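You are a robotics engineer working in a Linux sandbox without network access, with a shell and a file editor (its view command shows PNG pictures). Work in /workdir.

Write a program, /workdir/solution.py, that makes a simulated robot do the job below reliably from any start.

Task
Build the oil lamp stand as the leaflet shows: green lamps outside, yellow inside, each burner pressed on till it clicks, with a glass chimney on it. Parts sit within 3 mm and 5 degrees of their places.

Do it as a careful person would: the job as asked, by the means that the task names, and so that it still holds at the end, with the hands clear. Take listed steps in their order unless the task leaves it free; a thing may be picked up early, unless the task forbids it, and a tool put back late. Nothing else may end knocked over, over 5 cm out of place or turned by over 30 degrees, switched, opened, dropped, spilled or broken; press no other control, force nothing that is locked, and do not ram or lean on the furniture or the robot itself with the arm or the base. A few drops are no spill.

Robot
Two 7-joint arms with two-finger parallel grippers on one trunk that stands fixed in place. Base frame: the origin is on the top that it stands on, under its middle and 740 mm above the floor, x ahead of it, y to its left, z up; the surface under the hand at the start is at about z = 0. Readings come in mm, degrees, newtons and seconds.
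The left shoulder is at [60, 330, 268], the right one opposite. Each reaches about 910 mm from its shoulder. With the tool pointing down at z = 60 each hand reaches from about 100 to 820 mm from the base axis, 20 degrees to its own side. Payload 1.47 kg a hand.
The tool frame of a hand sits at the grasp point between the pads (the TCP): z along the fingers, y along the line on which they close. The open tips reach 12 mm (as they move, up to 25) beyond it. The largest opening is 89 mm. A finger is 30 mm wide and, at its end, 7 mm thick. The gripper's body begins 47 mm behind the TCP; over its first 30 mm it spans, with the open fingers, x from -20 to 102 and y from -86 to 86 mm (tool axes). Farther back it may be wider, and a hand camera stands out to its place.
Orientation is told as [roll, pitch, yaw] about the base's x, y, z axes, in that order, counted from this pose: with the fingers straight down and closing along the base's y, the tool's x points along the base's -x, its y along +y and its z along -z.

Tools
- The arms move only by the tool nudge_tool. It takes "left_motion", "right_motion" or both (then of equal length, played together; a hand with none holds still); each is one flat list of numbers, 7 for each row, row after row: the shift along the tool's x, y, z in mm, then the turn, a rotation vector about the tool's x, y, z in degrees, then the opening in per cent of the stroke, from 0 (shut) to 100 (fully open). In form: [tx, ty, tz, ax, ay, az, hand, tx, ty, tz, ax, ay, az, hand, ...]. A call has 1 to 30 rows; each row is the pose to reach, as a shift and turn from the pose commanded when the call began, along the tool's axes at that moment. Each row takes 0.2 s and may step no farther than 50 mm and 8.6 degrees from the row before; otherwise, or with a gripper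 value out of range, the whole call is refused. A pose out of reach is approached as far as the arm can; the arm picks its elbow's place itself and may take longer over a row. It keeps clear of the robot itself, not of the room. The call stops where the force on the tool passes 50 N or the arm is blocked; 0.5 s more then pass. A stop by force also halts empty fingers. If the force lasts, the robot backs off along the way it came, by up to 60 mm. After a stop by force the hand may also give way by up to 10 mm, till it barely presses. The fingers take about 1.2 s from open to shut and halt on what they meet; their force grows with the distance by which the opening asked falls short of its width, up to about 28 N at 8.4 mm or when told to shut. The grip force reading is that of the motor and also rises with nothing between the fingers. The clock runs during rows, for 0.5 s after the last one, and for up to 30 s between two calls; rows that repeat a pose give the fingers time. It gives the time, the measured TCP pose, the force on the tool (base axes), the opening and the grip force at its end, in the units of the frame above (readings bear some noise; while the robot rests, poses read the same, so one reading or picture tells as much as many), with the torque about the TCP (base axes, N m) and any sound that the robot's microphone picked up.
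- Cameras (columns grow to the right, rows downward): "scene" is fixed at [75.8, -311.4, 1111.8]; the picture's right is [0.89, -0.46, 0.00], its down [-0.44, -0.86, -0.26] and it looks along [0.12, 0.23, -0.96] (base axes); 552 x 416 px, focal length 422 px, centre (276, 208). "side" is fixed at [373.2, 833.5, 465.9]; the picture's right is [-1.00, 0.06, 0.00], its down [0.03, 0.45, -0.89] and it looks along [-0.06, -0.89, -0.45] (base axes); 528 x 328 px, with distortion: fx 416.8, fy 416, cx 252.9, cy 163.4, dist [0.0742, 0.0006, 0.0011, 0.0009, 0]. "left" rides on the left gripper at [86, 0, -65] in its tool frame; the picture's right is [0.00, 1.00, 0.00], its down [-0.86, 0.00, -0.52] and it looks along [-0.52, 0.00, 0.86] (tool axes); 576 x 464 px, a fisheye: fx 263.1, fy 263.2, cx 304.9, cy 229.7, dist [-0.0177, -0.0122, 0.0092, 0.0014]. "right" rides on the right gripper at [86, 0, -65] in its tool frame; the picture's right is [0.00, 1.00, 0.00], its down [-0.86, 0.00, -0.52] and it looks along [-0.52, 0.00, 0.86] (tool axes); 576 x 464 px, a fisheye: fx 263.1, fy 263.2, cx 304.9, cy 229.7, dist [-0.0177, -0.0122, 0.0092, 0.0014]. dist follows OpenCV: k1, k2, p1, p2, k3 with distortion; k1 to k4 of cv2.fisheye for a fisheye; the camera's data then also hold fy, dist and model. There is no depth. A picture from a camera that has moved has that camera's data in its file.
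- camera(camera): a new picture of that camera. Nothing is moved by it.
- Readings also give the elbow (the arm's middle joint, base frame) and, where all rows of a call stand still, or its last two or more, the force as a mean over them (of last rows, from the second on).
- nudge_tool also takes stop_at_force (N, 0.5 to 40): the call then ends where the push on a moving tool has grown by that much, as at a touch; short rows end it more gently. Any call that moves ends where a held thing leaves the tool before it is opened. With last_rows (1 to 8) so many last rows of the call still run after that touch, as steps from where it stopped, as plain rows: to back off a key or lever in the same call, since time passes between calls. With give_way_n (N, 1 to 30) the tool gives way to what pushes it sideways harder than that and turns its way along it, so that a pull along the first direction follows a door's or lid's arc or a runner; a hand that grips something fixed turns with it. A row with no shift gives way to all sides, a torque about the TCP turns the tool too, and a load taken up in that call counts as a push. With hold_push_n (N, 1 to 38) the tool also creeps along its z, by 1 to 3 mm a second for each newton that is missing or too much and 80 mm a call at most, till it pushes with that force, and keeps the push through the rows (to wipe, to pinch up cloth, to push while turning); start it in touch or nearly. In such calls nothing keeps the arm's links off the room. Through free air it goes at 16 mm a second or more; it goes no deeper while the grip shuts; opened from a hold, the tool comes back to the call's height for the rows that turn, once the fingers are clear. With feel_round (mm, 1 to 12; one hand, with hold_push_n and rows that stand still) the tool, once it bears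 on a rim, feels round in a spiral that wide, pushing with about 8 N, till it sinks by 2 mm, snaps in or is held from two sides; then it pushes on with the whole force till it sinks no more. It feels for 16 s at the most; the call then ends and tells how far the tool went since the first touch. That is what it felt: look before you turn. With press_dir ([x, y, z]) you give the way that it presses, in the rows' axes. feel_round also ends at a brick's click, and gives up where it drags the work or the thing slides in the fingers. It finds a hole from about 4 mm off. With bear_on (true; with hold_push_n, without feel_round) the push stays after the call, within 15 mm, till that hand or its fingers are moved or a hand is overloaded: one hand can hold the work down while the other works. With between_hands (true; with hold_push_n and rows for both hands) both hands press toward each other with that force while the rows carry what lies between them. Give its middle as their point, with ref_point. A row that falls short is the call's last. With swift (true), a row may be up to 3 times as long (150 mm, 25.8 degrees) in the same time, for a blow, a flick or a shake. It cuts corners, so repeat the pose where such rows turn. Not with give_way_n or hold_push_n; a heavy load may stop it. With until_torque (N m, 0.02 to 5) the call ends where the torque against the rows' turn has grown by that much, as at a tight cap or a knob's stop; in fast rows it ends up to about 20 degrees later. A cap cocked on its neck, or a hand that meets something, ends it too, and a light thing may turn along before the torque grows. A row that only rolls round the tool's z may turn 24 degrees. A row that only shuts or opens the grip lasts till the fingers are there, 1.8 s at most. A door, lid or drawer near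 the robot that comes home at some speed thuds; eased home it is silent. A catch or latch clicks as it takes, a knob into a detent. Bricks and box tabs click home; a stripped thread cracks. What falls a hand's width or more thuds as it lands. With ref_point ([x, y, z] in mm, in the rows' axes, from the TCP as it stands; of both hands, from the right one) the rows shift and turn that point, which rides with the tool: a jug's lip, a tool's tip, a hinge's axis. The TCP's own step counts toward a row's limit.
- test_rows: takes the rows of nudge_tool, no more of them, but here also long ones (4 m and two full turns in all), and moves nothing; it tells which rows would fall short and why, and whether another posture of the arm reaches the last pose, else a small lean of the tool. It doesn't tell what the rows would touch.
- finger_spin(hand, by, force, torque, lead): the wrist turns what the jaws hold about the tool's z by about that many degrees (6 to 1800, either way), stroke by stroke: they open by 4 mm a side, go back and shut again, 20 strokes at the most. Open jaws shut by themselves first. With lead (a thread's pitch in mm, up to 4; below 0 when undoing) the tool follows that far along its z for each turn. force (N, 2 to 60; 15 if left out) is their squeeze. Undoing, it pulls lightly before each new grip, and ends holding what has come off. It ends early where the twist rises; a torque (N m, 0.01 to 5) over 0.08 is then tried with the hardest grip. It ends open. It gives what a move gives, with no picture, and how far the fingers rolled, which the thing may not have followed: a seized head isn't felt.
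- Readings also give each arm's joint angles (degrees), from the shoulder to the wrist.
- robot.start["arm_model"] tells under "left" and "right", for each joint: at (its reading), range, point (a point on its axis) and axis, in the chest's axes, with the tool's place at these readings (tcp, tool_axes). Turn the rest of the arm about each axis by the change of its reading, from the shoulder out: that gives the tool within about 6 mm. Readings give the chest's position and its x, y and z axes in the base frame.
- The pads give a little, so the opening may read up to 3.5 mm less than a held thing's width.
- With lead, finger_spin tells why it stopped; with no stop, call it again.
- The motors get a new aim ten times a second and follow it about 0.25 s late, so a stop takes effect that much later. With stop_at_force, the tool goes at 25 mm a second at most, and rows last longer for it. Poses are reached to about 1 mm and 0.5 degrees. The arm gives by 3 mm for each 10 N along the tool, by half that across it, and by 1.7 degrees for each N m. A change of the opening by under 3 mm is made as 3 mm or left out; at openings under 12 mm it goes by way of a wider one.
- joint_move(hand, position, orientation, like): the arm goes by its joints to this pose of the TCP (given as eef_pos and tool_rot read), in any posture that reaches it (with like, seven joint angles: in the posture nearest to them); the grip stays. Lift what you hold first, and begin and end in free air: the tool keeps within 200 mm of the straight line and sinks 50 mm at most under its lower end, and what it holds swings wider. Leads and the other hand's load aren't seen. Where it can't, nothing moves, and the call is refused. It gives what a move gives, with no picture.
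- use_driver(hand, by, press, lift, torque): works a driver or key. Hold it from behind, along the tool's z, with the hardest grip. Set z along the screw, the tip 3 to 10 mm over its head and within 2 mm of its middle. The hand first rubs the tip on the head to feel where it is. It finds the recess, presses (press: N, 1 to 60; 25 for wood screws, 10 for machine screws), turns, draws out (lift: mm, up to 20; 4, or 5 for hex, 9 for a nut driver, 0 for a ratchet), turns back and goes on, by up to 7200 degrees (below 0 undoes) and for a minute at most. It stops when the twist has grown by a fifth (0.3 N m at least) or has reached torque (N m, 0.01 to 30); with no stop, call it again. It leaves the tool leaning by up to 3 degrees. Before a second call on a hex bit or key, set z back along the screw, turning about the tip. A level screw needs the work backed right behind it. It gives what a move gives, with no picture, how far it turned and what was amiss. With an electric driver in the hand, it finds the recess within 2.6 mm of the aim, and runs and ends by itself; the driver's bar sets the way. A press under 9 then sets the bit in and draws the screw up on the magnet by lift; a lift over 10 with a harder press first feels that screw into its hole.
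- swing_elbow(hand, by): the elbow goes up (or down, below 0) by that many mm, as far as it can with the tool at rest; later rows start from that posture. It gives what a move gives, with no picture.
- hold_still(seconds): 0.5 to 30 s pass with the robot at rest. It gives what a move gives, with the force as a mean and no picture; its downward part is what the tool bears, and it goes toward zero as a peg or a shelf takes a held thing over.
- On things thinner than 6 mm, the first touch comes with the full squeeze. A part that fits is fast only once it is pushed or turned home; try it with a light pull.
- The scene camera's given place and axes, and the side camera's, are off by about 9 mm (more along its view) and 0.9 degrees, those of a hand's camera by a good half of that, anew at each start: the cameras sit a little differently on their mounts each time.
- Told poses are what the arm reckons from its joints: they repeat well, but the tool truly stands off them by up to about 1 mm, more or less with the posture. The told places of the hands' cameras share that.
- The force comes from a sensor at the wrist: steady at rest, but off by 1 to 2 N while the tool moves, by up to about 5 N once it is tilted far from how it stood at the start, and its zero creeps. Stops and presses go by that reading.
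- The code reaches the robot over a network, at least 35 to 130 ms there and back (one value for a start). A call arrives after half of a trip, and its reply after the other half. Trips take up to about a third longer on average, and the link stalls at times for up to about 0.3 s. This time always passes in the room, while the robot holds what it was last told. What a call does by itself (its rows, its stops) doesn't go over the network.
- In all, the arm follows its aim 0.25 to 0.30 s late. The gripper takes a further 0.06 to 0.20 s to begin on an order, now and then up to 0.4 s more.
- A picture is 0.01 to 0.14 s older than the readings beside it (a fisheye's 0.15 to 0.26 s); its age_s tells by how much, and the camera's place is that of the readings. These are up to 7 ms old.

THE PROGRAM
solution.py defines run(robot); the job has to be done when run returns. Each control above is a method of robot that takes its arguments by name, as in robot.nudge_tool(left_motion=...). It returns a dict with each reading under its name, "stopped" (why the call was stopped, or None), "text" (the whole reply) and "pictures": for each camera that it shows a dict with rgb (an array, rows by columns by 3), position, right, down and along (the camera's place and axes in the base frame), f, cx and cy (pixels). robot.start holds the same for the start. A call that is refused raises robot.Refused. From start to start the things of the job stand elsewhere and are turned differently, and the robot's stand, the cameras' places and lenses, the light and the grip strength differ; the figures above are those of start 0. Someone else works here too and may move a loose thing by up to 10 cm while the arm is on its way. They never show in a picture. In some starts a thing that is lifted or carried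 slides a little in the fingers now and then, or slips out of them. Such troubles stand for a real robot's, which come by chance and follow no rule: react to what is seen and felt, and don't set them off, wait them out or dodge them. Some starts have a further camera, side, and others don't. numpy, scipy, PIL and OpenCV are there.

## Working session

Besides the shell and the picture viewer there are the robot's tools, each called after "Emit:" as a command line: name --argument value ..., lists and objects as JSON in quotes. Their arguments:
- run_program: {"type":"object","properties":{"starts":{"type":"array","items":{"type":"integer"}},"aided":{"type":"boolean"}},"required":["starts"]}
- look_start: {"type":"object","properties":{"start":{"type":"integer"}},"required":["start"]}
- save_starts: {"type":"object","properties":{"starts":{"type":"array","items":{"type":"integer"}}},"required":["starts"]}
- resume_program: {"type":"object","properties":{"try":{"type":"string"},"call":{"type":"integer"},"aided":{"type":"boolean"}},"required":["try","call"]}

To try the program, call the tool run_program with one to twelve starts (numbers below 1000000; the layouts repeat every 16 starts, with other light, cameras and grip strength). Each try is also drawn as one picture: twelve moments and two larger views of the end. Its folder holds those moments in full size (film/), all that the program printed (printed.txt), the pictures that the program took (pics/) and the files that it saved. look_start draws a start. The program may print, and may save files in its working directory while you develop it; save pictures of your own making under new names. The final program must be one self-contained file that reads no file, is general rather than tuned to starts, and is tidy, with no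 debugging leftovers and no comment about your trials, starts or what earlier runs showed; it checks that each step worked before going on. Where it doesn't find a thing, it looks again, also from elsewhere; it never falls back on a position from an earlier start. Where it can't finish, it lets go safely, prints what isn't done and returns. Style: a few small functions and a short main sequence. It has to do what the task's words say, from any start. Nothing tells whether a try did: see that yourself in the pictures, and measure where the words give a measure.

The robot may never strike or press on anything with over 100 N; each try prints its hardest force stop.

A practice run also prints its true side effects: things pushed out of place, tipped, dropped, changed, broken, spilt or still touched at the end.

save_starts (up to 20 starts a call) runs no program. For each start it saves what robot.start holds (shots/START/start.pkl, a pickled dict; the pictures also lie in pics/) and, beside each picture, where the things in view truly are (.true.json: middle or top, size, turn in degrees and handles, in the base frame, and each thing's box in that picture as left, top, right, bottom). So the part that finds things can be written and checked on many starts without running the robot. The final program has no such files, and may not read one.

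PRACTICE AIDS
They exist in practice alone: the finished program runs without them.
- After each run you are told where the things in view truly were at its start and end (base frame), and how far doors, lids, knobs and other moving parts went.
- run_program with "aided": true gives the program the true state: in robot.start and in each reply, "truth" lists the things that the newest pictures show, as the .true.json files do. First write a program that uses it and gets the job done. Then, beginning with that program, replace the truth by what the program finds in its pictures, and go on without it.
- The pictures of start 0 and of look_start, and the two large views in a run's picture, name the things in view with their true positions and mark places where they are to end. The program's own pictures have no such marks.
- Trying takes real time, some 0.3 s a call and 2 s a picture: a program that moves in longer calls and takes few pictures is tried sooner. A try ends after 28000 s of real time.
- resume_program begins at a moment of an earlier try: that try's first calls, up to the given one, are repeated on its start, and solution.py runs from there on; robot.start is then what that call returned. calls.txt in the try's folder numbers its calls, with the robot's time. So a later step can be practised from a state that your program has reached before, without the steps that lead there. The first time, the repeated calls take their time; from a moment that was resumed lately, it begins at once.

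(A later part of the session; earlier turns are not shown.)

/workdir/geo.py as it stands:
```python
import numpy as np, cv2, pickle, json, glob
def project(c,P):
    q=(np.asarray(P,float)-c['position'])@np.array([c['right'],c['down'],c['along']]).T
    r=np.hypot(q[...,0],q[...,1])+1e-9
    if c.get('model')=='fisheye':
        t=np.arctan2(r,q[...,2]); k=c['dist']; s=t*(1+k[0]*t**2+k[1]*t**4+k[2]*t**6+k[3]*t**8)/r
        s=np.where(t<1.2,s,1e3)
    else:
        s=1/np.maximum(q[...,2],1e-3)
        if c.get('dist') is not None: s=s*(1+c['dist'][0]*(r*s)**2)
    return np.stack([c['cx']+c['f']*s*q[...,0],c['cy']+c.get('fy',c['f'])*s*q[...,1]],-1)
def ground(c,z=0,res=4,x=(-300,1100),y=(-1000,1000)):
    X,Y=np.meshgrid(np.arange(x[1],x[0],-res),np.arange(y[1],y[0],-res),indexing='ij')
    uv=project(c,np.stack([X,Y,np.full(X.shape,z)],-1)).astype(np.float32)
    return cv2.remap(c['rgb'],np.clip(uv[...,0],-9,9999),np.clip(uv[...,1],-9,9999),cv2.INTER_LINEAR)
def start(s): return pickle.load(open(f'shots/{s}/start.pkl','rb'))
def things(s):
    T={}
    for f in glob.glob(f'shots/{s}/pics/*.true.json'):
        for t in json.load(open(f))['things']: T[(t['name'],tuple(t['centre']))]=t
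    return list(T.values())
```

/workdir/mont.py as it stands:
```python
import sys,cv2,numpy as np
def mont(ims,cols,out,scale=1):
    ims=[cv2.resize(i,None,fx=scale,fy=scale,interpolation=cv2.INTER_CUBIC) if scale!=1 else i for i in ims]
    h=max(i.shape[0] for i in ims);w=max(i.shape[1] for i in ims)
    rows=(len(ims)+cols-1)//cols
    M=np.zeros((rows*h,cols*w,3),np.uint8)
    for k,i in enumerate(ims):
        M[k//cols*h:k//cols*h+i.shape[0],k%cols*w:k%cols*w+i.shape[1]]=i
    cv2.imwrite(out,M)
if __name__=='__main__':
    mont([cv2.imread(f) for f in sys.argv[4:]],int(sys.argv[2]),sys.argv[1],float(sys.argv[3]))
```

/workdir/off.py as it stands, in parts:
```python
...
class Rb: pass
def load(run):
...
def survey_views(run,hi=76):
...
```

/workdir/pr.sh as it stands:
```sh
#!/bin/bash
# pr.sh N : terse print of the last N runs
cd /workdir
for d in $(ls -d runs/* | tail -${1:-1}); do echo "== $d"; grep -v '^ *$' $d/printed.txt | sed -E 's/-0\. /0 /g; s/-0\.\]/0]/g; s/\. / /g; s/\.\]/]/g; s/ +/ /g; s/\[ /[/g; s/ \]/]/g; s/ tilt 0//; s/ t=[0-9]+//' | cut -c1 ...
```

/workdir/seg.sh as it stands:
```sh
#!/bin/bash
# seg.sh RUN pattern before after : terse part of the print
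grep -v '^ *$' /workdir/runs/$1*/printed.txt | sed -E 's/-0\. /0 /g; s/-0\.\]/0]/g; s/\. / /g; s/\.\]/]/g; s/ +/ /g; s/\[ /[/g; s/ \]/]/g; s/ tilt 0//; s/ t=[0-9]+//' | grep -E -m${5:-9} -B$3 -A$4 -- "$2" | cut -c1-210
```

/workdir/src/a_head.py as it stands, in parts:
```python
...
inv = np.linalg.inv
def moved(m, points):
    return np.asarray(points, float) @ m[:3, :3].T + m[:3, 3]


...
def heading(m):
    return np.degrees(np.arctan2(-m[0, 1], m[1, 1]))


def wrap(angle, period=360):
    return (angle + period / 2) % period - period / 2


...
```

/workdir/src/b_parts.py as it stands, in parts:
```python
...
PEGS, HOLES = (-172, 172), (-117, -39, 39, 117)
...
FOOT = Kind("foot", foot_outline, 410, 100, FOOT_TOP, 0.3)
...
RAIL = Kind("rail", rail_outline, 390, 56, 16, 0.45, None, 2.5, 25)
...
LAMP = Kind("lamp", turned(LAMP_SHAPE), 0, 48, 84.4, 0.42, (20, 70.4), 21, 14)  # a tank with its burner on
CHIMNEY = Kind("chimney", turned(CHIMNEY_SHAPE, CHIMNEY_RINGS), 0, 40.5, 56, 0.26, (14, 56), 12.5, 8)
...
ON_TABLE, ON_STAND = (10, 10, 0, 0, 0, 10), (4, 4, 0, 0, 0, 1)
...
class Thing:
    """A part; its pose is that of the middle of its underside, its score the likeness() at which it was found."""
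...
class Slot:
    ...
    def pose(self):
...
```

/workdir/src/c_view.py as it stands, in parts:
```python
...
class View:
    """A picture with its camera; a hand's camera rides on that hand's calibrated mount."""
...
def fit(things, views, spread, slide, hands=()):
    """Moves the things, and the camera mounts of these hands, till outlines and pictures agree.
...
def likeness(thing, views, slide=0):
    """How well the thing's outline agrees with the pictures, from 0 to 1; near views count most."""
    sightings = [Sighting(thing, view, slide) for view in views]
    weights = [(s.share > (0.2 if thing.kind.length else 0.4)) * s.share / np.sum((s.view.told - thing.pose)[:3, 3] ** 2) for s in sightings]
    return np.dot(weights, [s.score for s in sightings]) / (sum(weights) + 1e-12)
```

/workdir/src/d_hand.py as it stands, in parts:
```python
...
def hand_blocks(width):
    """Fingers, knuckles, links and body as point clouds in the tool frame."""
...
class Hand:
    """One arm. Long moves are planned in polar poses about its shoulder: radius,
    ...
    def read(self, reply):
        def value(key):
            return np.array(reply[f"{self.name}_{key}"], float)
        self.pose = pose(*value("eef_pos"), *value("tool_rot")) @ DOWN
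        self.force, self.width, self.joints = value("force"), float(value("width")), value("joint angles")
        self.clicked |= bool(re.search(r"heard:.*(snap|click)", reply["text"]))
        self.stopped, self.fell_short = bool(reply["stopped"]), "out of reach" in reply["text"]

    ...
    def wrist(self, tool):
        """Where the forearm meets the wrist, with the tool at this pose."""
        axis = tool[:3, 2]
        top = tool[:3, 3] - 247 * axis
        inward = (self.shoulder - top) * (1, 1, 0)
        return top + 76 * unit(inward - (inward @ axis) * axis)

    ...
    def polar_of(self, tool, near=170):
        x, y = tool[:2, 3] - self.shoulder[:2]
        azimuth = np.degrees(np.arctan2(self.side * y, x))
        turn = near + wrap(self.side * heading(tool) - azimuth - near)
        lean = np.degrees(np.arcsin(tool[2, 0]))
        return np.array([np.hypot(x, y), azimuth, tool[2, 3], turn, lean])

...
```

```bash
cd /workdir && cat > t38.py <<'E'
from off import *
TR={80:dict(foot=(448,-87,-68),post=[(384,72),(512,-246)],rail=(448,-86),lamp=[(491,-194),(462,-122),(433,-50),(404,22)],ch=[(490,-194),(462,-121),(434,-50),(404,21)]),
81:dict(foot=(386,-16,-84),post=[(369,155),(404,-188)],rail=(387,-17),lamp=[(399,-133),(391,-56),(384,23),(376,100)],ch=[(400,-133),(391,-56),(385,23),(377,100)]),
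82:dict(foot=(431,32,-84),post=[(413,204),(449,-138)],rail=(431,34),lamp=[(443,-82),(435,-4),(428,73),(418,150)],ch=[(443,-81),(435,-4),(428,73),(418,149)]),
83:dict(foot=(417,-248,-91),post=[(420,-77),(415,-421)],rail=(417,-250),lamp=[(415,-368),(416,-290),(418,-212),(420,-133)],ch=[(415,-368),(416,-290),(419,-212),(420,-134)])}
def views_of(run):
    L,H,V=survey_views(run,10**6); return L,H,V
if __name__=='__main__':
  for s,T in TR.items():
    L,H,V=views_of('058_start%d'%s)
    W=V[-24:]
    print('==',s,[v.i for v in W][::23])
    first=V[:24]
    for name,vs in (('first',first),('last',W),('lastL',[v for v in W if v.hand.name=='left']),('lastR',[v for v in W if v.hand.name=='right'])):
        foot=Thing(FOOT,pose(*T['foot'][:2],yaw=T['foot'][2])); fit([foot],vs,ON_TABLE,2)
        print(name,'foot',foot.pose[:2,3].round(1),round(heading(foot.pose),2),end=' ')
        if name=='first': F0=foot.pose; print(); continue
        def rel(kind,x,z):
            t=Thing(kind,foot.pose@pose(x,0,z)); fit([t],vs,(4,4,0,0,0,1),2); return ((inv(foot.pose)@t.pose)[:2,3]-(x,0)).round(1)
        print('rail',rel(RAIL,0,90),'lamps',*[rel(LAMP,x,92) for x in HOLES[::-1]],'ch',*[rel(CHIMNEY,x,154.2) for x in HOLES[::-1]])
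    F=pose(*T['foot'][:2],yaw=heading(F0))
    def r(p,x): return (moved(inv(F),(*p,0))[:2]-(x,0)).round(1)
    print('truth posts',r(T['post'][0],-172),r(T['post'][1],172),'rail',r(T['rail'],0),'lamps',*[r(p,x) for p,x in zip(T['lamp'],HOLES[::-1])],'ch',*[r(p,x) for p,x in zip(T['ch'],HOLES[::-1])])
E
python3 t38.py
```

```text
== 80 [797, 869]
first foot [448.1 -86.5] -68.1 
last foot [448.4 -86.4] -68.07 rail [-0.9 -0.5] lamps [-1.3 -1.5] [-1.  -0.7] [ 0.1 -0.7] [-0.5 -0.6] ch [-1.9 -1.9] [-1.7 -1. ] [ 0.5 -0.7] [ 0.1 -0.8]
lastL foot [448.5 -87.2] -68.12 rail [-1.5 -0.5] lamps [-2.2 -1.5] [-1.4 -0.5] [-0.5 -0.7] [-1.2 -0.6] ch [-2.8 -2.2] [-2.4 -1.1] [-0.2 -0.6] [ 0.3 -1.3]
lastR foot [448.3 -85.8] -68.11 rail [-0.4 -0.4] lamps [-0.8 -1.2] [-0.6 -0.7] [ 0.5 -0.8] [-0.  -0.8] ch [-1.4 -1.3] [-1.2 -0.8] [ 0.7 -0.6] [ 0.3 -1.1]
truth posts [ 0.6 -0.1] [-0.6  0.1] rail [-0.9  0.4] lamps [-1.7 -0. ] [-1.3 -0.1] [-0.9 -0.1] [-0.5 -0.2] ch [-2.1 -0.9] [-2.2  0.3] [-0.6  0.8] [ 0.4 -0.5]
== 81 [754, 826]
first foot [385.8 -16.6] -84.23 
last foot [386.2 -16.8] -84.23 rail [0.5 1. ] lamps [0.1 1.2] [0.4 1. ] [-0.3  2.1] [0.3 1.7] ch [-0.2  1.9] [0.7 0.9] [-0.6  2.7] [0.3 2. ]
lastL foot [386.7 -17.3] -84.02 rail [-0.2  0.8] lamps [-0.5  0.7] [-0.4  0.6] [-0.8  2.1] [-0.2  2.3] ch [-1.2  1.1] [-0.1  0.5] [-0.5  2.5] [-0.7  2.5]
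lastR foot [386.  -16.4] -84.25 rail [1.1 0.9] lamps [0.5 1.3] [0.9 1. ] [0.2 2. ] [0.9 1.1] ch [0.5 1.9] [1.4 1. ] [-0.3  2.8] [0.8 1.8]
truth posts [0.2 0.3] [0.9 0.6] rail [1.1 0.9] lamps [0.7 1.2] [1.3 1. ] [-0.   1.9] [0.6 1.7] ch [0.8 2.2] [1.3 1. ] [0.1 2.9] [0.7 2.7]
== 82 [892, 964]
first foot [431.   32.5] -83.91 
last foot [431.7  32.7] -83.97 rail [-1.7 -0.3] lamps [-2.   0.4] [-1.9  0.6] [-1.5  1. ] [-1.  -0.4] ch [-2.2 -0. ] [-2.5 -0.2] [-1.4  1.4] [-0.5 -0.9]
lastL foot [431.7  32.4] -83.79 rail [-2.3 -0.2] lamps [-2.6  0.4] [-2.6  0.6] [-2.1  1.2] [-1.4 -0.2] ch [-2.8 -0.5] [-2.5 -0.5] [-2.   1.7] [-1.1 -0.7]
lastR foot [431.9  33.4] -84.16 rail [-0.3 -0.6] lamps [-1.2  0.3] [-1.   0.4] [-0.4  0.7] [-0.3 -0.6] ch [-1.1  0.2] [-2.1 -0.4] [-0.4  1. ] [ 0.5 -1.5]
truth posts [-0.9  0.4] [-1.  -0.1] rail [-2.   0.2] lamps [-2.4 -0.2] [-2.8  0.2] [-2.1  1.4] [-1.7 -0.4] ch [-3.4 -0.1] [-2.8  0.2] [-2.1  1.4] [-0.7 -0.5]
== 83 [882, 954]
first foot [ 417.9 -249.3] -90.9 
last foot [ 418.3 -250. ] -91.02 rail [ 1.2 -0.2] lamps [ 2.6 -1. ] [ 2.1 -0.4] [1.8 0.5] [1.2 1. ] ch [ 2.9 -0.2] [ 2.1 -0.9] [1.3 0.6] [2.  0.3]
lastL foot [ 418.9 -250.1] -90.63 rail [ 0.6 -0.2] lamps [0.7 5.2] [ 1.6 -1.1] [ 1.2 -0.1] [0.9 0.8] ch [-0.4 -0.2] [0.8 0.9] [ 0.5 -0.2] [ 1.1 -0.2]
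lastR foot [ 418.2 -249.9] -91.12 rail [ 1.7 -0. ] lamps [ 2.7 -0.8] [ 2.3 -0.4] [2.1 0.5] [1.4 0.9] ch [ 3. -0.] [ 2.2 -1. ] [2.  0.8] [2.7 0.4]
truth posts [1.  0.3] [1.  0.7] rail [2. 0.] lamps [ 3.  -0.1] [ 3.  -0.3] [3.  0.4] [2.  1.2] ch [ 3.  -0.1] [ 3.  -0.3] [3.  1.4] [3.  1.2]
```

```bash
cd /workdir && cat > t39.py <<'E'
from off import *
import collections
def aim_views(run):
    L,H,V=survey_views(run,10**6)
    P=open(glob.glob(f'runs/{run}*/printed.txt')[0]).read()
    out=[]
    for m in re.finditer(r'see (rail|lamp|tank|peg|post) .*\[(\d+) t=',P):
        v=[v for v in V if v.i==int(m[2])]
        if v: out.append((m[1],v[0]))
    return L,H,V,out
def truth_at(L,i,name):
    for k,kw,r in L[i::-1]:
        T=[t for t in r.get('truth') or [] if t['name']==name]
        if T: return T
RUNS=['048_start48','048_start52','048_start54','048_start56','048_start58','049_start64','049_start65','049_start66','049_start67']
if __name__=='__main__':
  for run in RUNS:
    L,H,V,A=aim_views(run)
    ft=truth_at(L,0,'stand foot')[0]
    F=Thing(FOOT,pose(*ft['centre'][:2],yaw=ft['yaw'])); fit([F],V[:24],ON_TABLE,2)
    F0=pose(*ft['centre'][:2],yaw=heading(F.pose))
    print('==',run,'survey err',(inv(F0)@F.pose)[:2,3].round(1))
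    E=[]
    for name,v in A:
        if name!='rail': continue
        rt=truth_at(L,v.i,'bamboo rail')[0]
        if rt['centre'][2]<90: continue
        f=Thing(FOOT,F.pose); fit([f],[v],ON_STAND,3)
        r=Thing(RAIL,F.pose@pose(z=90)); fit([r],[v],ON_STAND,4)
        x=moved(inv(F0),v.tool[:3,3])[0]; x=min(HOLES,key=lambda h:abs(h-x))
        ef=(inv(F0)@f.pose@pose(x))[:2,3]-(x,0); er=(inv(F0)@r.pose@pose(x))[:2,3]-(x,0)-moved(inv(F0),rt['centre'])[:2]
        print('%s%d h%d: f(%.1f,%.1f) r(%.1f,%.1f) %.2f'%(v.hand.name[0],x,wrap(heading(v.tool)-heading(F0)),*ef,*er,likeness(f,[v])),end=' | ')
    print()
E
python3 t39.py
```

```text
bash: 10812 Killed                     python3 t39.py
```

```bash
cd /workdir && free -m | head -2 && cat > t39.py <<'E'
from off import *
def aim_views(run,pat='rail'):
    L=pickle.load(open(glob.glob(f'runs/{run}*/log.pkl')[0],'rb')); r=Rb(); r.start=L[0][2]
    H={n:Hand(r,n) for n in('left','right')}
    P=open(glob.glob(f'runs/{run}*/printed.txt')[0]).read()
    for h,m in zip(H.values(),re.findall(r'mount \[([^\]]*)\]',P)): h.mount=np.array(m.split(),float)
    want={int(m[2]) for m in re.finditer(r'see (%s) .*\[(\d+) t='%pat,P)}
    V=[];A=[]
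    for i,l in enumerate(L):
        if 'left_eef_pos' in l[2]:
            for h in H.values(): h.read(l[2])
        if l[0]=='camera' and l[1]['camera'] in H and (len(V)<24 or i in want):
            n=l[1]['camera']; v=View(l[2]['pictures'][n],H[n]); v.i=i; (V if len(V)<24 else A).append(v)
    T=[r.get('truth') or [] for k,kw,r in L]
    return T,V,A
def truth_at(L,i,name):
    for r in L[i::-1]:
        T=[t for t in r if t['name']==name]
        if T: return T
RUNS=['048_start48','048_start52','048_start54','048_start56','048_start58','049_start64','049_start65','049_start66','049_start67']
if __name__=='__main__':
  for run in RUNS:
    L,V,A=aim_views(run)
    ft=truth_at(L,0,'stand foot')[0]
    F=Thing(FOOT,pose(*ft['centre'][:2],yaw=ft['yaw'])); fit([F],V[:24],ON_TABLE,2)
    F0=pose(*ft['centre'][:2],yaw=heading(F.pose))
    print('==',run,'survey err',(inv(F0)@F.pose)[:2,3].round(1))
    for v in A:
        rt=truth_at(L,v.i,'bamboo rail')[0]
        if rt['centre'][2]<90: continue
        f=Thing(FOOT,F.pose); fit([f],[v],ON_STAND,3)
        r=Thing(RAIL,F.pose@pose(z=90)); fit([r],[v],ON_STAND,4)
        x=moved(inv(F0),v.tool[:3,3])[0]; x=min(HOLES,key=lambda h:abs(h-x))
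        ef=(inv(F0)@f.pose@pose(x))[:2,3]-(x,0); er=(inv(F0)@r.pose@pose(x))[:2,3]-(x,0)-moved(inv(F0),rt['centre'])[:2]
        print('%s%d h%d: f(%.1f,%.1f) r(%.1f,%.1f) %.2f'%(v.hand.name[0],x,wrap(heading(v.tool)-heading(F0)),*ef,*er,likeness(f,[v])),end=' | ')
    print(); del L,V,A
E
python3 t39.py
```

```text
               total        used        free      shared  buff/cache   available
Mem:            3984         240        3842          13          50        3744
== 048_start48 survey err [0.1 0.5]
r-39 h0: f(5.1,0.4) r(-0.2,-0.1) 0.34 | l-117 h173: f(0.6,-1.2) r(-0.5,-0.1) 0.17 | l-39 h157: f(-1.5,0.4) r(-0.7,-0.2) 0.10 | r117 h-7: f(1.7,0.1) r(-0.0,-0.1) 0.27 | r117 h-172: f(-7.8,-1.8) r(-0.6,-0.3) 0.31 | 
== 048_start52 survey err [-0.3  0.6]
l-39 h0: f(1.6,2.4) r(1.3,-0.0) 0.41 | l117 h5: f(3.5,0.7) r(0.5,-0.6) 0.33 | l117 h5: f(6.2,0.2) r(0.6,-1.3) 0.28 | r-39 h-159: f(3.4,0.3) r(-0.1,0.0) 0.42 | r-117 h-174: f(-3.2,0.8) r(0.3,0.7) 0.30 | 
== 048_start54 survey err [0.3 0.2]
r39 h-179: f(-3.0,-0.1) r(0.4,-0.1) 0.33 | l117 h0: f(1.2,0.2) r(0.3,0.4) 0.27 | r39 h-164: f(3.6,0.3) r(0.4,-0.1) 0.18 | r-39 h-165: f(-2.0,0.5) r(0.2,-0.2) 0.25 | r-117 h179: f(-2.5,-0.3) r(0.3,-0.9) 0.28 | 
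== 048_start56 survey err [ 0.3 -0.5]
l39 h179: f(-1.3,-0.4) r(-0.3,-0.2) 0.44 | l-117 h176: f(1.2,-0.2) r(0.2,0.3) 0.36 | l-39 h161: f(2.3,-3.4) r(0.1,0.1) 0.20 | r117 h11: f(5.5,-0.2) r(-0.4,-0.0) 0.30 | r117 h-3: f(1.8,0.1) r(-0.8,0.2) 0.33 | 
== 048_start58 survey err [-0.1 -1.4]
l39 h179: f(-3.9,-2.3) r(0.0,-1.0) 0.43 | l-117 h174: f(-1.9,-1.0) r(0.5,-1.1) 0.29 | l-39 h-170: f(-8.2,-4.2) r(0.2,-1.3) 0.19 | r117 h9: f(-2.5,-1.7) r(-0.3,-1.1) 0.27 | l39 h174: f(1.0,-0.7) r(0.0,-0.7) 0.44 | 
== 049_start64 survey err [-0.1  0. ]
r-39 h0: f(7.1,-0.0) r(0.0,-0.3) 0.43 | l-117 h173: f(-0.4,-0.1) r(0.2,-0.6) 0.20 | l-39 h158: f(-2.7,4.7) r(-0.0,-0.5) 0.18 | r117 h-7: f(2.5,-0.3) r(-0.2,-0.1) 0.29 | r117 h-6: f(-2.8,0.3) r(-0.2,-0.2) 0.35 | r-117 h-6: f(-4.6,-0.0) r(-0.2,-0.3) 0.38 | l-117 h172: f(-2.4,-0.0) r(0.7,-0.5) 0.27 | l-39 h173: f(3.8,-0.1) r(0.3,-0.5) 0.15 | r39 h-171: f(2.7,0.2) r(-0.1,0.5) 0.40 | 
== 049_start65 survey err [-0.4  0.4]
l39 h-179: f(-6.3,0.8) r(-0.1,0.8) 0.43 | l-117 h174: f(-0.6,1.0) r(-0.3,0.5) 0.32 | l-39 h159: f(0.5,5.8) r(-0.1,0.9) 0.23 | r117 h9: f(5.3,-0.1) r(-0.5,0.6) 0.27 | r117 h-5: f(0.6,0.2) r(-0.4,0.8) 0.29 | l-117 h174: f(0.1,0.9) r(-0.1,0.8) 0.28 | l-39 h174: f(-4.8,1.0) r(-0.4,0.8) 0.28 | l39 h174: f(-5.2,1.1) r(-0.2,1.0) 0.14 | l117 h174: f(2.6,1.5) r(-0.3,1.3) 0.30 | 
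== 049_start66 survey err [-1.2 -0.9]
l-39 h179: f(-4.1,-0.1) r(-0.7,-0.0) 0.38 | l-117 h174: f(-0.4,-0.5) r(-0.5,-0.2) 0.27 | l-39 h158: f(0.5,-0.6) r(-1.2,0.1) 0.18 | r39 h9: f(3.8,-1.1) r(-0.4,-0.3) 0.29 | r117 h9: f(2.1,-1.2) r(0.7,-0.1) 0.27 | l-39 h159: f(-2.4,-0.5) r(-0.4,0.5) 0.21 | l39 h173: f(3.5,-0.3) r(-0.3,0.5) 0.12 | 
== 049_start67 survey err [-0.1 -0. ]
r-39 h0: f(6.6,-0.3) r(0.7,0.9) 0.40 | r-39 h0: f(-1.5,0.1) r(0.4,0.6) 0.35 | r39 h0: f(1.8,0.0) r(0.1,0.5) 0.25 | r117 h-14: f(-0.9,0.7) r(0.4,0.9) 0.26 | r117 h0: f(1.3,0.1) r(0.2,0.8) 0.28 | r-39 h0: f(-1.8,0.2) r(0.2,-0.2) 0.31 | r-39 h-164: f(-2.6,0.2) r(0.1,-0.3) 0.27 | r39 h-164: f(4.0,0.0) r(-0.0,-0.2) 0.13 | r39 h-179: f(0.7,0.2) r(0.0,-0.2) 0.31 | 
```

```bash
cd /workdir && ./pr.sh 2 150 | grep -E "==|->|touch|see (rail|peg|post|tank|lamp)" | head -150
```

```text
== runs/058_start82
post [549 434] -> [413 204 28] [117] plans l0
 see post [-1.6 -0.8 0] 0.64 [123]
 see peg [0.5 -0.3 0] 0.86 [133]
 touch [0 -0.8 0 0.1 0.2 0] [-0.1 -0.5 0.8] [136]
 see post [0.2 -0.4 0] 0.6 [140]
post [279 -121] -> [449 -138 28] [140] plans r0
 see post [0.4 0 0] 0.6 [150]
 see peg [-0.6 -0.3 0] 0.89 [160]
 touch [-0.2 -0.2 0.3 0 0.1 0.1] [-0.5 0.2 0.1] [163]
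 see post [0.3 -0.4 0] 0.69 [167]
rail [295 128] -> [431 33 90] [167] plans l0
 see rail [-0.2 0.2 0.2] 0.96 [177]
 see post [0.1 0 0] 0.55 [187]
 see post [-0.8 0 0] 0.51 [187]
 touch [-0.3 0 -0.7 0 0.2 0.2] [0.3 -0.1 -1.9] [190]
 see rail [0.2 0.1 -0.1] 0.91 [194]
tank [391 599] -> [419 150 92] [194] plans l0
 see tank [-2.6 2 0] 0.75 [201]
tank [307 571] -> [419 150 92] [289] plans l0
 see tank [0.2 0.1 0] 0.74 [295]
 see rail [0.2 -0.2 0] 0.94 [306]
 touch [0.5 -0.5 0 -0.1 -0.3 0] [0.5 -0.4 -0.1] [309]
 see tank [0.1 -0.3 0] 0.71 [313]
tank [471 294] -> [427 72 92] [313] plans l0
 see tank [-0.1 0.1 0] 0.8 [319]
 see rail [0 0 0] 0.96 [329]
 touch [0.1 -0.1 -0.4 0 0.3 -0.2] [0.2 -0.2 -0.2] [332]
 see tank [0.5 -0.1 0] 0.72 [336]
tank [177 -24] -> [435 -5 92] [336] plans r0
 see tank [0.6 0 0] 0.79 [347]
 see rail [-0.6 -0.5 -0.4] 0.96 [357]
 touch [-0.2 0.3 -0.1 -0.1 0.1 0.2] [-0.3 0.4 0] [360]
 see tank [0.3 0.7 0] 0.74 [364]
tank [515 -316] -> [443 -84 92] [364] plans r0
 see tank [0 -0.5 0] 0.71 [370]
 see rail [-0.1 -0.1 0.1] 0.93 [380]
 touch [-0.2 0.3 -0.4 0 0.1 0.1] [-0.6 0.3 0.2] [383]
 see tank [0.7 0.9 0] 0.74 [387]
tank [419 150] -> [250 0 0] [387] plans l0
 see tank [-0.3 -0.5 0] 0.68 [397]
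burner [476 491] -> [249 -2 52] [410] plans l0
 see tank [-0.2 0.3 0] 0.67 [430]
 touch [-0.2 0.1 -0.4 0 0.1 0.3] [0.2 -0.5 0] [433]
 see lamp [-0.8 2.9 0] 0.62 [444]
lamp [246 0] -> [420 149 92] [444] plans l0
 see lamp [-0.1 0.1 0] 0.62 [450]
 see rail [0.3 0.3 0.1] 0.85 [460]
 touch [-0.3 -0.7 -11.7 0.1 -0.1 -0.1] [0.1 -0.5 -0.4] [463]
 touch [0.7 0.3 -11.6 0.1 0.1 -0.1] [0.3 -2.6 -1.2] [476]
 see lamp [1.3 0.6 0] 0.64 [491]
tank [427 73] -> [250 0 0] [491] plans l0
 see tank [0.7 0.6 0] 0.69 [497]
burner [347 441] -> [250 -1 52] [510] plans l0
 see tank [0.3 1 0] 0.75 [530]
 touch [0 0 -0.2 0 -0.3 0] [0.7 -0.2 0.3] [533]
 see lamp [-0.4 0.6 0] 0.72 [547]
lamp [248 0] -> [428 72 92] [547] plans l0
 see lamp [-0.1 0 0] 0.69 [553]
 see rail [1.7 -0.1 0.1] 0.94 [563]
 touch [0.2 -0.7 -0.1 -0.1 0 -0.1] [0.4 -0.4 0] [566]
 see lamp [-0.2 -0.7 0] 0.6 [570]
tank [436 -6] -> [250 0 0] [570] plans l0
 see tank [-2.2 0.4 0] 0.69 [576]
burner [100 -120] -> [251 0 52] [589] plans r0
 see tank [0.7 0 0] 0.77 [611]
 touch [-0.1 -0.1 0.1 -0.1 0.1 -0.2] [-0.3 1 0.5] [614]
 see lamp [0 0.4 0] 0.72 [627]
 see lamp [-0.4 0.3 0] 0.67 [638]
lamp [251 1] -> [435 -4 92] [653] plans l0
 see lamp [-0.7 -2.3 0] 0.69 [659]
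 see rail [-0.1 0.1 0] 0.95 [669]
 touch [0.2 -0.5 0.1 0.1 -0.3 0.1] [0.8 -0.1 -0.1] [672]
 see lamp [-0.3 -0.2 0] 0.58 [676]
tank [444 -84] -> [250 0 0] [676] plans l0
 see tank [-2.7 0.1 0] 0.7 [682]
burner [175 -404] -> [251 -1 52] [695] plans r-15
 see tank [0.5 -0.1 0] 0.7 [716]
 touch [-0.3 -0.2 -0.6 0.2 -0.1 0] [-0.5 1.2 -0.1] [719]
 see lamp [-0.1 -0.5 0] 0.69 [731]
 see lamp [0.2 0.2 0] 0.67 [735]
lamp [252 0] -> [443 -82 92] [747] plans l0
 see lamp [-1.1 0.3 0] 0.61 [759]
 see rail [0 -0.1 0.2] 0.86 [769]
 touch [0.1 -0.4 0.1 0.1 -0.1 0.2] [0.7 -0.5 -0.4] [772]
 see lamp [0.5 -0.3 0] 0.64 [776]
chimney [211 380] -> [419 151 154] [776] plans l-15
 see lamp [0.1 -0.2 0] 0.65 [793]
 touch [-2.3 -0.2 -6.3 0 0.1 -0.1] [0.7 0.5 0.4] [796]
 touch [0.2 0.4 -0.7 -0.1 -0.2 -0.1] [0.7 0.3 0.5] [804]
chimney [122 170] -> [428 73 154] [808] plans l-15
 see lamp [-0.6 -0.3 0] 0.61 [824]
 touch [0 -0.2 0.5 0.1 -0.3 -0.1] [0.7 0 -0.4] [827]
chimney [494 -221] -> [435 -4 154] [831] plans r0
 see lamp [0.5 -0.6 0] 0.68 [851]
 touch [-0.4 -0.2 0.6 -0.1 -0.1 0] [-0.3 1.2 -0.7] [854]
chimney [86 -224] -> [444 -81 154] [858] plans r-15
 see lamp [-0.8 0.1 0] 0.76 [874]
 touch [-0.4 0.2 -0.5 -0.1 0.1 0] [-0.5 1.1 -0.4] [877]
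== runs/058_start83
post [287 -110] -> [421 -77 28] [117] plans r0
 see post [0.2 0.2 0] 0.7 [124]
 see peg [0.7 0.1 0] 0.89 [134]
 touch [-0.2 0.1 -0.1 0 -0.2 0.3] [0.4 0 -0.5] [137]
 see post [-0.2 0.7 0] 0.74 [141]
post [411 -619] -> [415 -421 28] [141] plans r0
 see post [0.9 1.1 0] 0.71 [148]
 see peg [-0.4 -0.3 0] 0.9 [158]
 touch [0 0.1 0.1 0 -0.2 0] [0.3 -0.1 -0.1] [161]
 see post [-0.1 0.6 0] 0.69 [165]
rail [193 -265] -> [418 -249 90] [165] plans r-15
 see rail [-0.9 -0.9 0.1] 0.95 [171]
 see post [2.2 -0.1 0] 0.66 [181]
 see post [1.7 0 0] 0.61 [181]
 touch [-0.1 0.6 -0.1 -0.2 -0.2 -0.2] [0.2 -0.1 0] [184]
 see rail [-0.8 0.8 -0.3] 0.9 [188]
tank [538 -70] -> [422 -133 92] [188] plans r0
 see tank [0.2 0.2 0] 0.74 [194]
 see rail [0 -0.3 -0.1] 0.79 [204]
 touch [0.5 0.2 -11.9 -0.2 -0.1 -0.2] [-0.6 -0.5 0.6] [207]
 touch [0.2 0.3 -11.4 0.3 0 0.3] [0.1 0.3 -0.8] [220]
 see tank [1.4 -0.2 0] 0.77 [234]
tank [416 162] -> [420 -211 92] [234] plans r0
 see tank [-1.4 0.8 0] 0.82 [240]
 see rail [0.7 -0.2 0.1] 0.98 [251]
 touch [0 -0.2 -0.2 -0.1 -0.2 -0.2] [0.1 -0.2 0.4] [254]
 see tank [0.5 0.8 0] 0.76 [258]
tank [425 -525] -> [418 -290 92] [258] plans r0
 see tank [0.5 1.1 0] 0.85 [264]
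 see rail [0.5 0.4 0] 0.96 [274]
 touch [0.7 0.3 -11.5 -0.2 0 0] [0.1 0.2 0.1] [277]
 see tank [0.4 0.2 0] 0.73 [292]
tank [228 -510] -> [416 -368 92] [292] plans r0
 see tank [0.3 -0.4 0] 0.82 [298]
 see rail [0.4 -0.2 0.1] 0.94 [308]
 touch [0.1 0.2 0 0 -0.1 0.1] [0.4 -0.1 -0.7] [311]
 see tank [-0.4 0.6 0] 0.77 [315]
tank [422 -134] -> [270 -80 0] [315] plans r0
 see tank [0 0 0] 0.76 [321]
burner [188 100] -> [270 -80 52] [334] plans l0
 see tank [1 -0.4 0] 0.74 [354]
 touch [0.2 -0.2 -0.9 0 0.1 -0.1] [0.1 -0.6 -0.3] [357]
 see lamp [-0.3 -0.7 0.1] 0.71 [371]
lamp [270 -81] -> [421 -135 92] [371] plans r0
 see lamp [-0.6 1.3 0] 0.72 [383]
 see rail [-0.7 -0.5 -0.1] 0.91 [393]
 touch [0.2 -0.2 -0.3 -0.1 0 0.4] [0.7 0.2 -0.9] [396]
 see lamp [-0.4 0.4 0] 0.71 [400]
tank [420 -212] -> [270 -80 0] [400] plans r0
 see tank [-0.4 -0.7 0] 0.77 [406]
```

```bash
cd /workdir && ./seg.sh 058_start80 "chimney.*15[0-9].*-3[67]" 1 32 | cut -c1-260; ./seg.sh 058_start83 "get down" 8 12 | cut -c1-260
```

```text
 see chimney [-0.6 -0.4 0] 0.69 [706]
chimney [154 -368] -> [462 -123 154] [706] plans r-28
 [712] right hand would fall short: row 3, 4 (row 3: the arm would meet the robot's body; short by 35.0 mm and 0.0 degrees; no clear posture reaches the last pose from here; it does with the tool turned by [
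 [715] nudge_tool ["right hand out of reach, approached as far as the arm can: row 4 (row 4: the arm would meet the robot's body; short by 5.0 mm and 0.0 degrees)"]
 [718] nudge_tool ["right hand out of reach, approached as far as the arm can: row 4 (row 4: the arm would meet the robot's body; short by 4.0 mm and 0.0 degrees)"]
 [721] nudge_tool ["right hand out of reach, approached as far as the arm can: row 4 (row 4: the arm would meet the robot's body; short by 12.0 mm and 0.0 degrees)"]
 [724] nudge_tool ["right hand out of reach, approached as far as the arm can: row 4 (row 4: the arm would meet the robot's body; short by 12.0 mm and 0.0 degrees)"]
 [727] nudge_tool ["right hand out of reach, approached as far as the arm can: row 4 (row 4: the arm would meet the robot's body; short by 14.0 mm and 0.0 degrees)"]
chimney [154 -368] -> [462 -123 154] [727] plans r30
 [730] nudge_tool ["right hand out of reach, approached as far as the arm can: row 4 (row 4: the arm would meet the robot's body; short by 10.0 mm and 0.0 degrees)"]
 [733] nudge_tool ["right hand out of reach, approached as far as the arm can: row 6 (row 6: the arm would meet the robot's body; short by 18.0 mm and 0.0 degrees)"]
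 [736] nudge_tool ["right hand out of reach, approached as far as the arm can: row 5 (row 5: the arm would meet the robot's body; short by 16.0 mm and 0.0 degrees)"]
 [739] nudge_tool ["right hand out of reach, approached as far as the arm can: row 5 (row 5: the arm would meet the robot's body; short by 16.0 mm and 0.0 degrees)"]
chimney [255 -425] -> [462 -123 154] [739] plans r0
 see chimney [0.2 -0.5 0] 0.56 [746]
 grip 38.9 [-0.6 0.1 -1.2] [750]
 slid -0.5 0.3 [756]
 see lamp [1.8 -1 0] 0.72 [756]
 touch [-0.2 -0.4 0.3 0.3 0 -0.1] [-0.5 -0.2 -1.7] [759]
 see chimney [-1.1 -0.3 0] 0.64 [763]
chimney [154 -368] -> [490 -194 154] [763] plans r-28
 see chimney [0.4 -0.3 0] 0.35 [769]
 grip 40.3 [-0.7 -0.2 -0.9] [773]
 [774] nudge_tool ["right hand out of reach, approached as far as the arm can: row 1 (row 1: the arm would meet the robot's body; short by 11.0 mm and 0.0 degrees)"]
 slid -1.0 0.57 [779]
 see lamp [0.2 0.3 0] 0.77 [779]
 touch [-0.1 -0.2 0.2 -0.2 -0.1 -0.1] [-0.4 -0.2 -1.6] [782]
 see chimney [-1.2 -0.1 0] 0.35 [786]
 kept 0 leaflet [0 0 0 0 0 0] 0.7 foot [448.6 -86.4] 111.9 0.27 
+ch 0.42 +ch 0.55 +ch 0.52 +ch 0.43 
cl [726 -468] 46cl [748 -534] 21[871]
The stand is built.
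 touch [0.6 -0.3 -1.4 0 0.3 0.3] [0.4 0 -0.7] [479]
 see lamp [-0.6 0 0] 0.69 [483]
tank [418 -291] -> [250 0 0] [483] plans r0
 see tank [-0.4 -0.6 0] 0.77 [489]
 grip 47.6 [0.2 0.1 -0.2] [493]
 down [249.9 0.1 43.8] [0.4 -0.1 0.2] [500]
burner [511 -283] -> [250 0 52] [502] plans r0
 see burner [-0.2 0.2 0] 0.82 [509]
Looking again: the right hand doesn't get down to a part.
 kept 5 leaflet [0 0 0 0 0 0] 0.7 foot [418.4 -250.2] 89.0 0.3 
+la 0.65 +la 0.68 +ta 0.72 -la 0.09 -ta 0.08 -ch 0.19 -ch 0.22 
tay 252 -2 0.85, bu 544 -339 0.55, cl [712 -662] 31cl [756 -704] 30[597]
burner [544 -339] -> [252 -2 52] [597] plans r0
 see burner [-0.3 1.1 0] 0.81 [604]
 grip 43.2 [0.1 -0.4 0.3] [608]
 slid 1.0 0.65 [615]
 see tank [-0.1 0.8 0] 0.8 [615]
 touch [-0.5 0.4 -0.2 -0.1 0.1 0.2] [0.6 0 -0.2] [618]
 press [0 -0.1 -7.2] [0.4 1 16.4] 43.2 False [626]
 see lamp [1.3 0.1 0] 0.78 [631]
 see lamp [-0.2 0 0] 0.78 [635]
```

```bash
cd /workdir && python3 - <<'E'
import pickle
L=pickle.load(open('runs/058_start83/log.pkl','rb'))
for i in range(509,516):
    k,kw,r=L[i]; print(i,k,len(kw.get('right_motion',[]))//7,r.get('right_eef_pos'),r.get('right_force'),r.get('right_width'),r.get('stopped'))
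L=pickle.load(open('runs/058_start80/log.pkl','rb'))
for i in list(range(707,728))+list(range(764,776)):
    k,kw,r=L[i]; print(i,k,len(kw.get('right_motion',[]))//7,r.get('right_eef_pos'),r.get('right_tool_rot'),r.get('right_joint angles'),r.get('right_elbow'))
print(L[712][2]['text'])
E
```

```text
509 camera 0 None None None None
510 nudge_tool 1 [510.8, -282.7, 138.2] [0.3, 0.3, -0.3] 63.2 None
511 nudge_tool 3 [510.8, -282.2, 98.1] [0.1, 0.1, 0.0] 63.2 None
512 nudge_tool 8 [512.5, -283.0, 37.2] [0.1, 0.2, 0.4] 63.2 stopped in row 8 (right hand): the force on the tool changed by as much as was asked; the commanded pose now lies on the row's line, as far along as the tool got
513 nudge_tool 0 [512.5, -283.0, 37.3] [0.3, 0.0, -0.1] 63.2 None
514 nudge_tool 0 [512.5, -283.0, 37.3] [0.3, -0.1, 0.0] 63.2 None
515 nudge_tool 1 [512.5, -283.0, 37.2] [0.3, 0.1, -0.2] 73.3 None
707 nudge_tool 0 [175.4, -529.0, 340.1] [0.0, 0.1, -149.8] [-53.1, -49.1, -4.0, 137.3, -2.9, 91.7, -86.1] [-55.1, -182.0, 499.8]
708 joint_move 0 [175.6, -528.7, 340.0] [0.0, 0.1, -149.8] [-53.1, -49.1, -4.0, 137.3, -2.9, 91.7, -86.1] [-55.1, -182.0, 499.1]
709 joint_move 0 [175.5, -529.0, 340.0] [0.0, 0.1, -149.8] [-53.1, -49.1, -4.0, 137.3, -2.9, 91.7, -86.1] [-55.2, -183.0, 500.0]
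710 joint_move 0 [275.2, -412.7, 339.9] [0.0, -28.1, 179.9] [-24.5, -25.2, 8.5, 121.7, -4.8, 110.1, -18.1] [-8.0, -291.2, 555.0]
711 nudge_tool 8 [161.2, -367.9, 150.3] [0.0, -28.1, 179.9] [-19.0, -48.9, 9.1, 167.4, 0.0, 88.4, -14.6] [-114.0, -261.0, 500.0]
712 test_rows 4 None None None None
713 nudge_tool 5 [275.7, -410.9, 150.1] [0.0, -28.1, 179.9] [-23.1, -17.8, 8.8, 147.5, -4.6, 77.3, -13.2] [26.1, -307.0, 563.2]
714 joint_move 0 [276.2, -408.8, 150.2] [-0.1, -27.9, -164.9] [-37.1, -22.3, 27.1, 149.8, -3.2, 75.1, -27.6] [20.0, -269.8, 556.9]
715 nudge_tool 5 [164.9, -367.9, 150.4] [0.0, -27.9, -164.8] [-24.7, -53.2, 22.7, 168.2, 4.5, 87.9, -31.0] [-119.0, -226.0, 482.1]
716 nudge_tool 5 [276.9, -408.7, 150.8] [-0.1, -28.1, -164.8] [-36.2, -21.8, 26.4, 149.5, -3.7, 75.3, -27.0] [20.9, -273.2, 557.8]
717 joint_move 0 [269.8, -423.6, 150.2] [0.0, -28.3, 119.9] [-11.6, -21.5, -23.1, 149.7, 5.1, 75.3, 26.3] [-5.0, -338.2, 558.0]
718 nudge_tool 5 [160.5, -376.0, 150.0] [0.2, -27.6, 119.8] [-22.4, -53.2, -20.1, 168.6, -3.2, 87.8, 29.7] [-136.8, -268.9, 482.8]
719 nudge_tool 5 [270.3, -425.6, 150.0] [-0.2, -27.5, 120.1] [-12.2, -21.8, -22.5, 150.0, 4.9, 74.8, 26.1] [-6.2, -336.1, 558.0]
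720 joint_move 0 [277.0, -406.6, 150.2] [-0.1, -28.0, -149.9] [-30.4, -25.3, 25.4, 152.7, -7.1, 72.6, -35.9] [0.9, -269.0, 553.0]
721 nudge_tool 5 [170.7, -368.8, 150.1] [0.1, -27.7, -150.0] [-17.9, -55.6, 23.3, 169.5, 2.3, 86.4, -38.7] [-137.9, -244.1, 473.1]
722 nudge_tool 5 [278.0, -405.8, 150.2] [-0.1, -27.9, -150.1] [-29.8, -24.9, 24.8, 152.5, -7.2, 72.6, -35.5] [1.2, -271.0, 554.1]
723 joint_move 0 [268.7, -426.5, 150.4] [-0.1, -28.2, 105.2] [-22.4, -23.9, -17.3, 152.6, 10.5, 73.1, 32.9] [-12.9, -317.1, 556.1]
724 nudge_tool 5 [166.9, -379.7, 150.0] [0.1, -27.6, 104.8] [-32.7, -54.0, -16.9, 169.6, 1.8, 86.3, 34.6] [-123.0, -231.1, 480.9]
725 nudge_tool 5 [269.1, -426.1, 150.0] [0.2, -27.7, 104.9] [-22.5, -24.1, -16.8, 152.8, 10.4, 72.9, 33.4] [-14.1, -316.0, 556.0]
726 joint_move 0 [277.8, -404.5, 150.9] [0.1, -27.9, -134.9] [-21.0, -28.8, 20.4, 156.4, -12.0, 69.8, -43.6] [-25.0, -277.9, 548.0]
727 nudge_tool 5 [173.4, -368.4, 149.8] [-0.1, -28.1, -134.9] [-7.0, -58.4, 20.0, 171.6, -2.2, 86.1, -43.8] [-159.8, -285.1, 463.1]
764 joint_move 0 [273.8, -415.0, 292.1] [-0.2, -28.2, 164.9] [-20.9, -24.1, 1.2, 128.7, -1.7, 103.5, -4.8] [-7.2, -303.0, 557.0]
765 nudge_tool 7 [161.0, -370.5, 149.9] [0.3, -27.8, 165.3] [-19.3, -47.4, 1.5, 166.9, -1.1, 88.2, -3.6] [-110.0, -268.9, 505.0]
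766 test_rows 4 None None None None
767 nudge_tool 1 [160.9, -370.4, 149.7] [0.3, -27.8, 165.3] [-19.3, -47.4, 1.5, 167.0, -1.1, 88.1, -3.6] [-110.0, -268.9, 505.0]
768 hold_still 0 [160.9, -370.4, 149.7] [0.3, -27.8, 165.3] [-19.3, -47.4, 1.5, 167.0, -1.1, 88.1, -3.6] [-110.0, -268.9, 505.0]
769 camera 0 None None None None
770 nudge_tool 1 [160.9, -370.4, 149.7] [0.3, -27.8, 165.3] [-19.3, -47.4, 1.5, 167.0, -1.0, 88.1, -3.6] [-110.0, -268.9, 505.0]
771 nudge_tool 3 [160.6, -370.4, 110.1] [0.3, -27.8, 164.8] [-19.4, -42.3, 1.4, 171.5, -1.0, 78.6, -3.1] [-89.1, -276.0, 520.1]
772 nudge_tool 8 [161.0, -370.6, 40.1] [-0.2, -27.9, 165.1] [-19.7, -25.2, 1.0, 176.1, -1.4, 57.0, -2.9] [-13.1, -303.0, 554.9]
773 nudge_tool 1 [161.0, -370.6, 40.1] [-0.3, -27.9, 165.1] [-19.7, -25.2, 1.0, 176.1, -1.4, 57.0, -2.9] [-13.1, -303.0, 554.9]
774 nudge_tool 7 [160.7, -370.3, 47.0] [-0.2, -27.9, 165.1] [-19.6, -27.4, 0.9, 175.9, -1.4, 59.4, -2.9] [-22.9, -299.0, 552.0]
775 nudge_tool 9 [274.3, -415.1, 275.1] [-0.2, -27.9, 165.1] [-21.3, -24.0, 1.5, 131.4, -1.6, 100.5, -5.0] [-6.1, -303.0, 557.2]
right hand would fall short: row 3, 4 (row 3: the arm would meet the robot's body; short by 35.0 mm and 0.0 degrees; no clear posture reaches the last pose from here; it does with the tool turned by [27.0, 0.0, -14.0] degrees about the base axes)
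```

```bash
cd /workdir && cat > t40.py <<'E'
from off import *
D=[]
for s in range(16):
    st=geo.start(s); sh=[np.array(st['arm_model'][n]['point'][0][:2]) for n in('left','right')]
    for t in geo.things(s):
        if t['size'][0]<200:
            d=[np.hypot(*(np.array(t['centre'][:2])-p)) for p in sh]
            D.append((round(min(d)),s,t['name'].split()[-1],t['centre'][:2]))
    if s<3: print(sh,st['chest position'])
print(sorted(D)[:16]); print(sorted(D)[-4:])
print(st['arm_model']['right']['range'])
L=pickle.load(open('runs/058_start80/log.pkl','rb')); r=Rb(); r.start=L[0][2]; h=Hand(r,'right')
for i in (711,715,718,721,724,727,730,733,736,739,765,771,772,774):
    h.read(L[i][2]); P=moved(h.pose,np.concatenate(hand_blocks(h.width))); d=np.hypot(*(P[:,:2]-h.shoulder[:2]).T)
    print(i,h.polar_of(h.pose).round(),h.width,'min',d.min().round(),'z',P[d.argmin(),2].round(),'wrist',(h.wrist(h.pose)-h.shoulder).round(),h.fell_short,h.joints.round())
E
python3 t40.py
```

```text
[array([ 60., 330.]), array([  60., -330.])] [0.1, -0.1, 268.0]
[array([ 60., 330.]), array([  60., -330.])] [0.0, 0.1, 268.0]
[array([ 60., 330.]), array([  60., -330.])] [-0.1, 0.0, 268.0]
[(100, 5, 'post', [109.0, 243.0]), (103, 0, 'chimney', [155.0, -369.0]), (106, 15, 'post', [106.0, 234.0]), (109, 2, 'chimney', [86.0, -224.0]), (116, 8, 'chimney', [155.0, 263.0]), (117, 0, 'tank', [145.0, 249.0]), (119, 13, 'burner', [178.0, 317.0]), (127, 9, 'tank', [186.0, -342.0]), (128, 1, 'post', [138.0, -432.0]), (128, 5, 'tank', [175.0, -274.0]), (131, 1, 'chimney', [164.0, -250.0]), (131, 4, 'burner', [178.0, 274.0]), (134, 5, 'chimney', [191.0, 301.0]), (136, 6, 'tank', [-10.0, 213.0]), (137, 2, 'burner', [175.0, -404.0]), (138, 10, 'tank', [194.0, 295.0])]
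[(571, 7, 'tank', [622.0, -431.0]), (573, 4, 'tank', [623.0, 436.0]), (661, 4, 'tank', [708.0, 202.0]), (731, 4, 'post', [771.0, 498.0])]
[[-175.0, 175.0], [-116.0, 118.0], [-175.0, 175.0], [-3.0, 181.0], [-175.0, 175.0], [-95.0, 178.0], [-175.0, 175.0]]
711 [108.  21. 150. 160. -28.] 61.6 min 78.0 z 139.0 wrist [152. -23. 135.] False [-19. -49.   9. 167.   0.  88. -15.]
715 [112.  20. 150. 145. -28.] 61.6 min 73.0 z 139.0 wrist [149.   0. 134.] True [-25. -53.  23. 168.   4.  88. -31.]
718 [111.  25. 150. 216. -28.] 61.6 min 72.0 z 139.0 wrist [ 104. -103.  134.] True [-22. -53. -20. 169.  -3.  88.  30.]
721 [117.  19. 150. 131. -28.] 61.6 min 74.0 z 139.0 wrist [141.  20. 132.] True [-18. -56.  23. 170.   2.  86. -39.]
724 [118.  25. 150. 230. -28.] 61.6 min 75.0 z 139.0 wrist [  86. -112.  132.] True [-33. -54. -17. 170.   2.  86.  35.]
727 [120.  19. 150. 116. -28.] 61.6 min 70.0 z 192.0 wrist [126.  37. 129.] True [ -7. -58.  20. 172.  -2.  86. -44.]
730 [117.  25. 149.  50.  30.] 61.6 min 73.0 z 139.0 wrist [  88. -120.  129.] True [ -27.  -54.  -24.  169.   -2.   86. -142.]
733 [118.  19. 164. 310.  30.] 61.6 min 74.0 z 154.0 wrist [149.  25. 144.] True [-13. -52.  18. 167.  -2.  89. 146.]
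736 [118.  26. 159.  64.  30.] 61.6 min 70.0 z 201.0 wrist [  63. -122.  136.] True [ -37.  -58.  -22.  170.    2.   88. -136.]
739 [118.  18. 159. 297.  30.] 61.6 min 70.0 z 201.0 wrist [131.  43. 136.] True [ -4. -56.  18. 170.  -4.  88. 139.]
765 [109.  22. 150. 173. -28.] 60.8 min 87.0 z 139.0 wrist [149. -47. 136.] False [-19. -47.   2. 167.  -1.  88.  -4.]
771 [108.  22. 110. 173. -28.] 60.8 min 87.0 z 99.0 wrist [149. -47.  96.] False [-19. -42.   1. 172.  -1.  79.  -3.]
772 [109.  22.  40. 173. -28.] 60.8 min 87.0 z 29.0 wrist [149. -49.  26.] False [-20. -25.   1. 176.  -1.  57.  -3.]
774 [108.  22.  47. 173. -28.] 40.3 min 84.0 z 33.0 wrist [149. -49.  33.] True [-20. -27.   1. 176.  -1.  59.  -3.]
```

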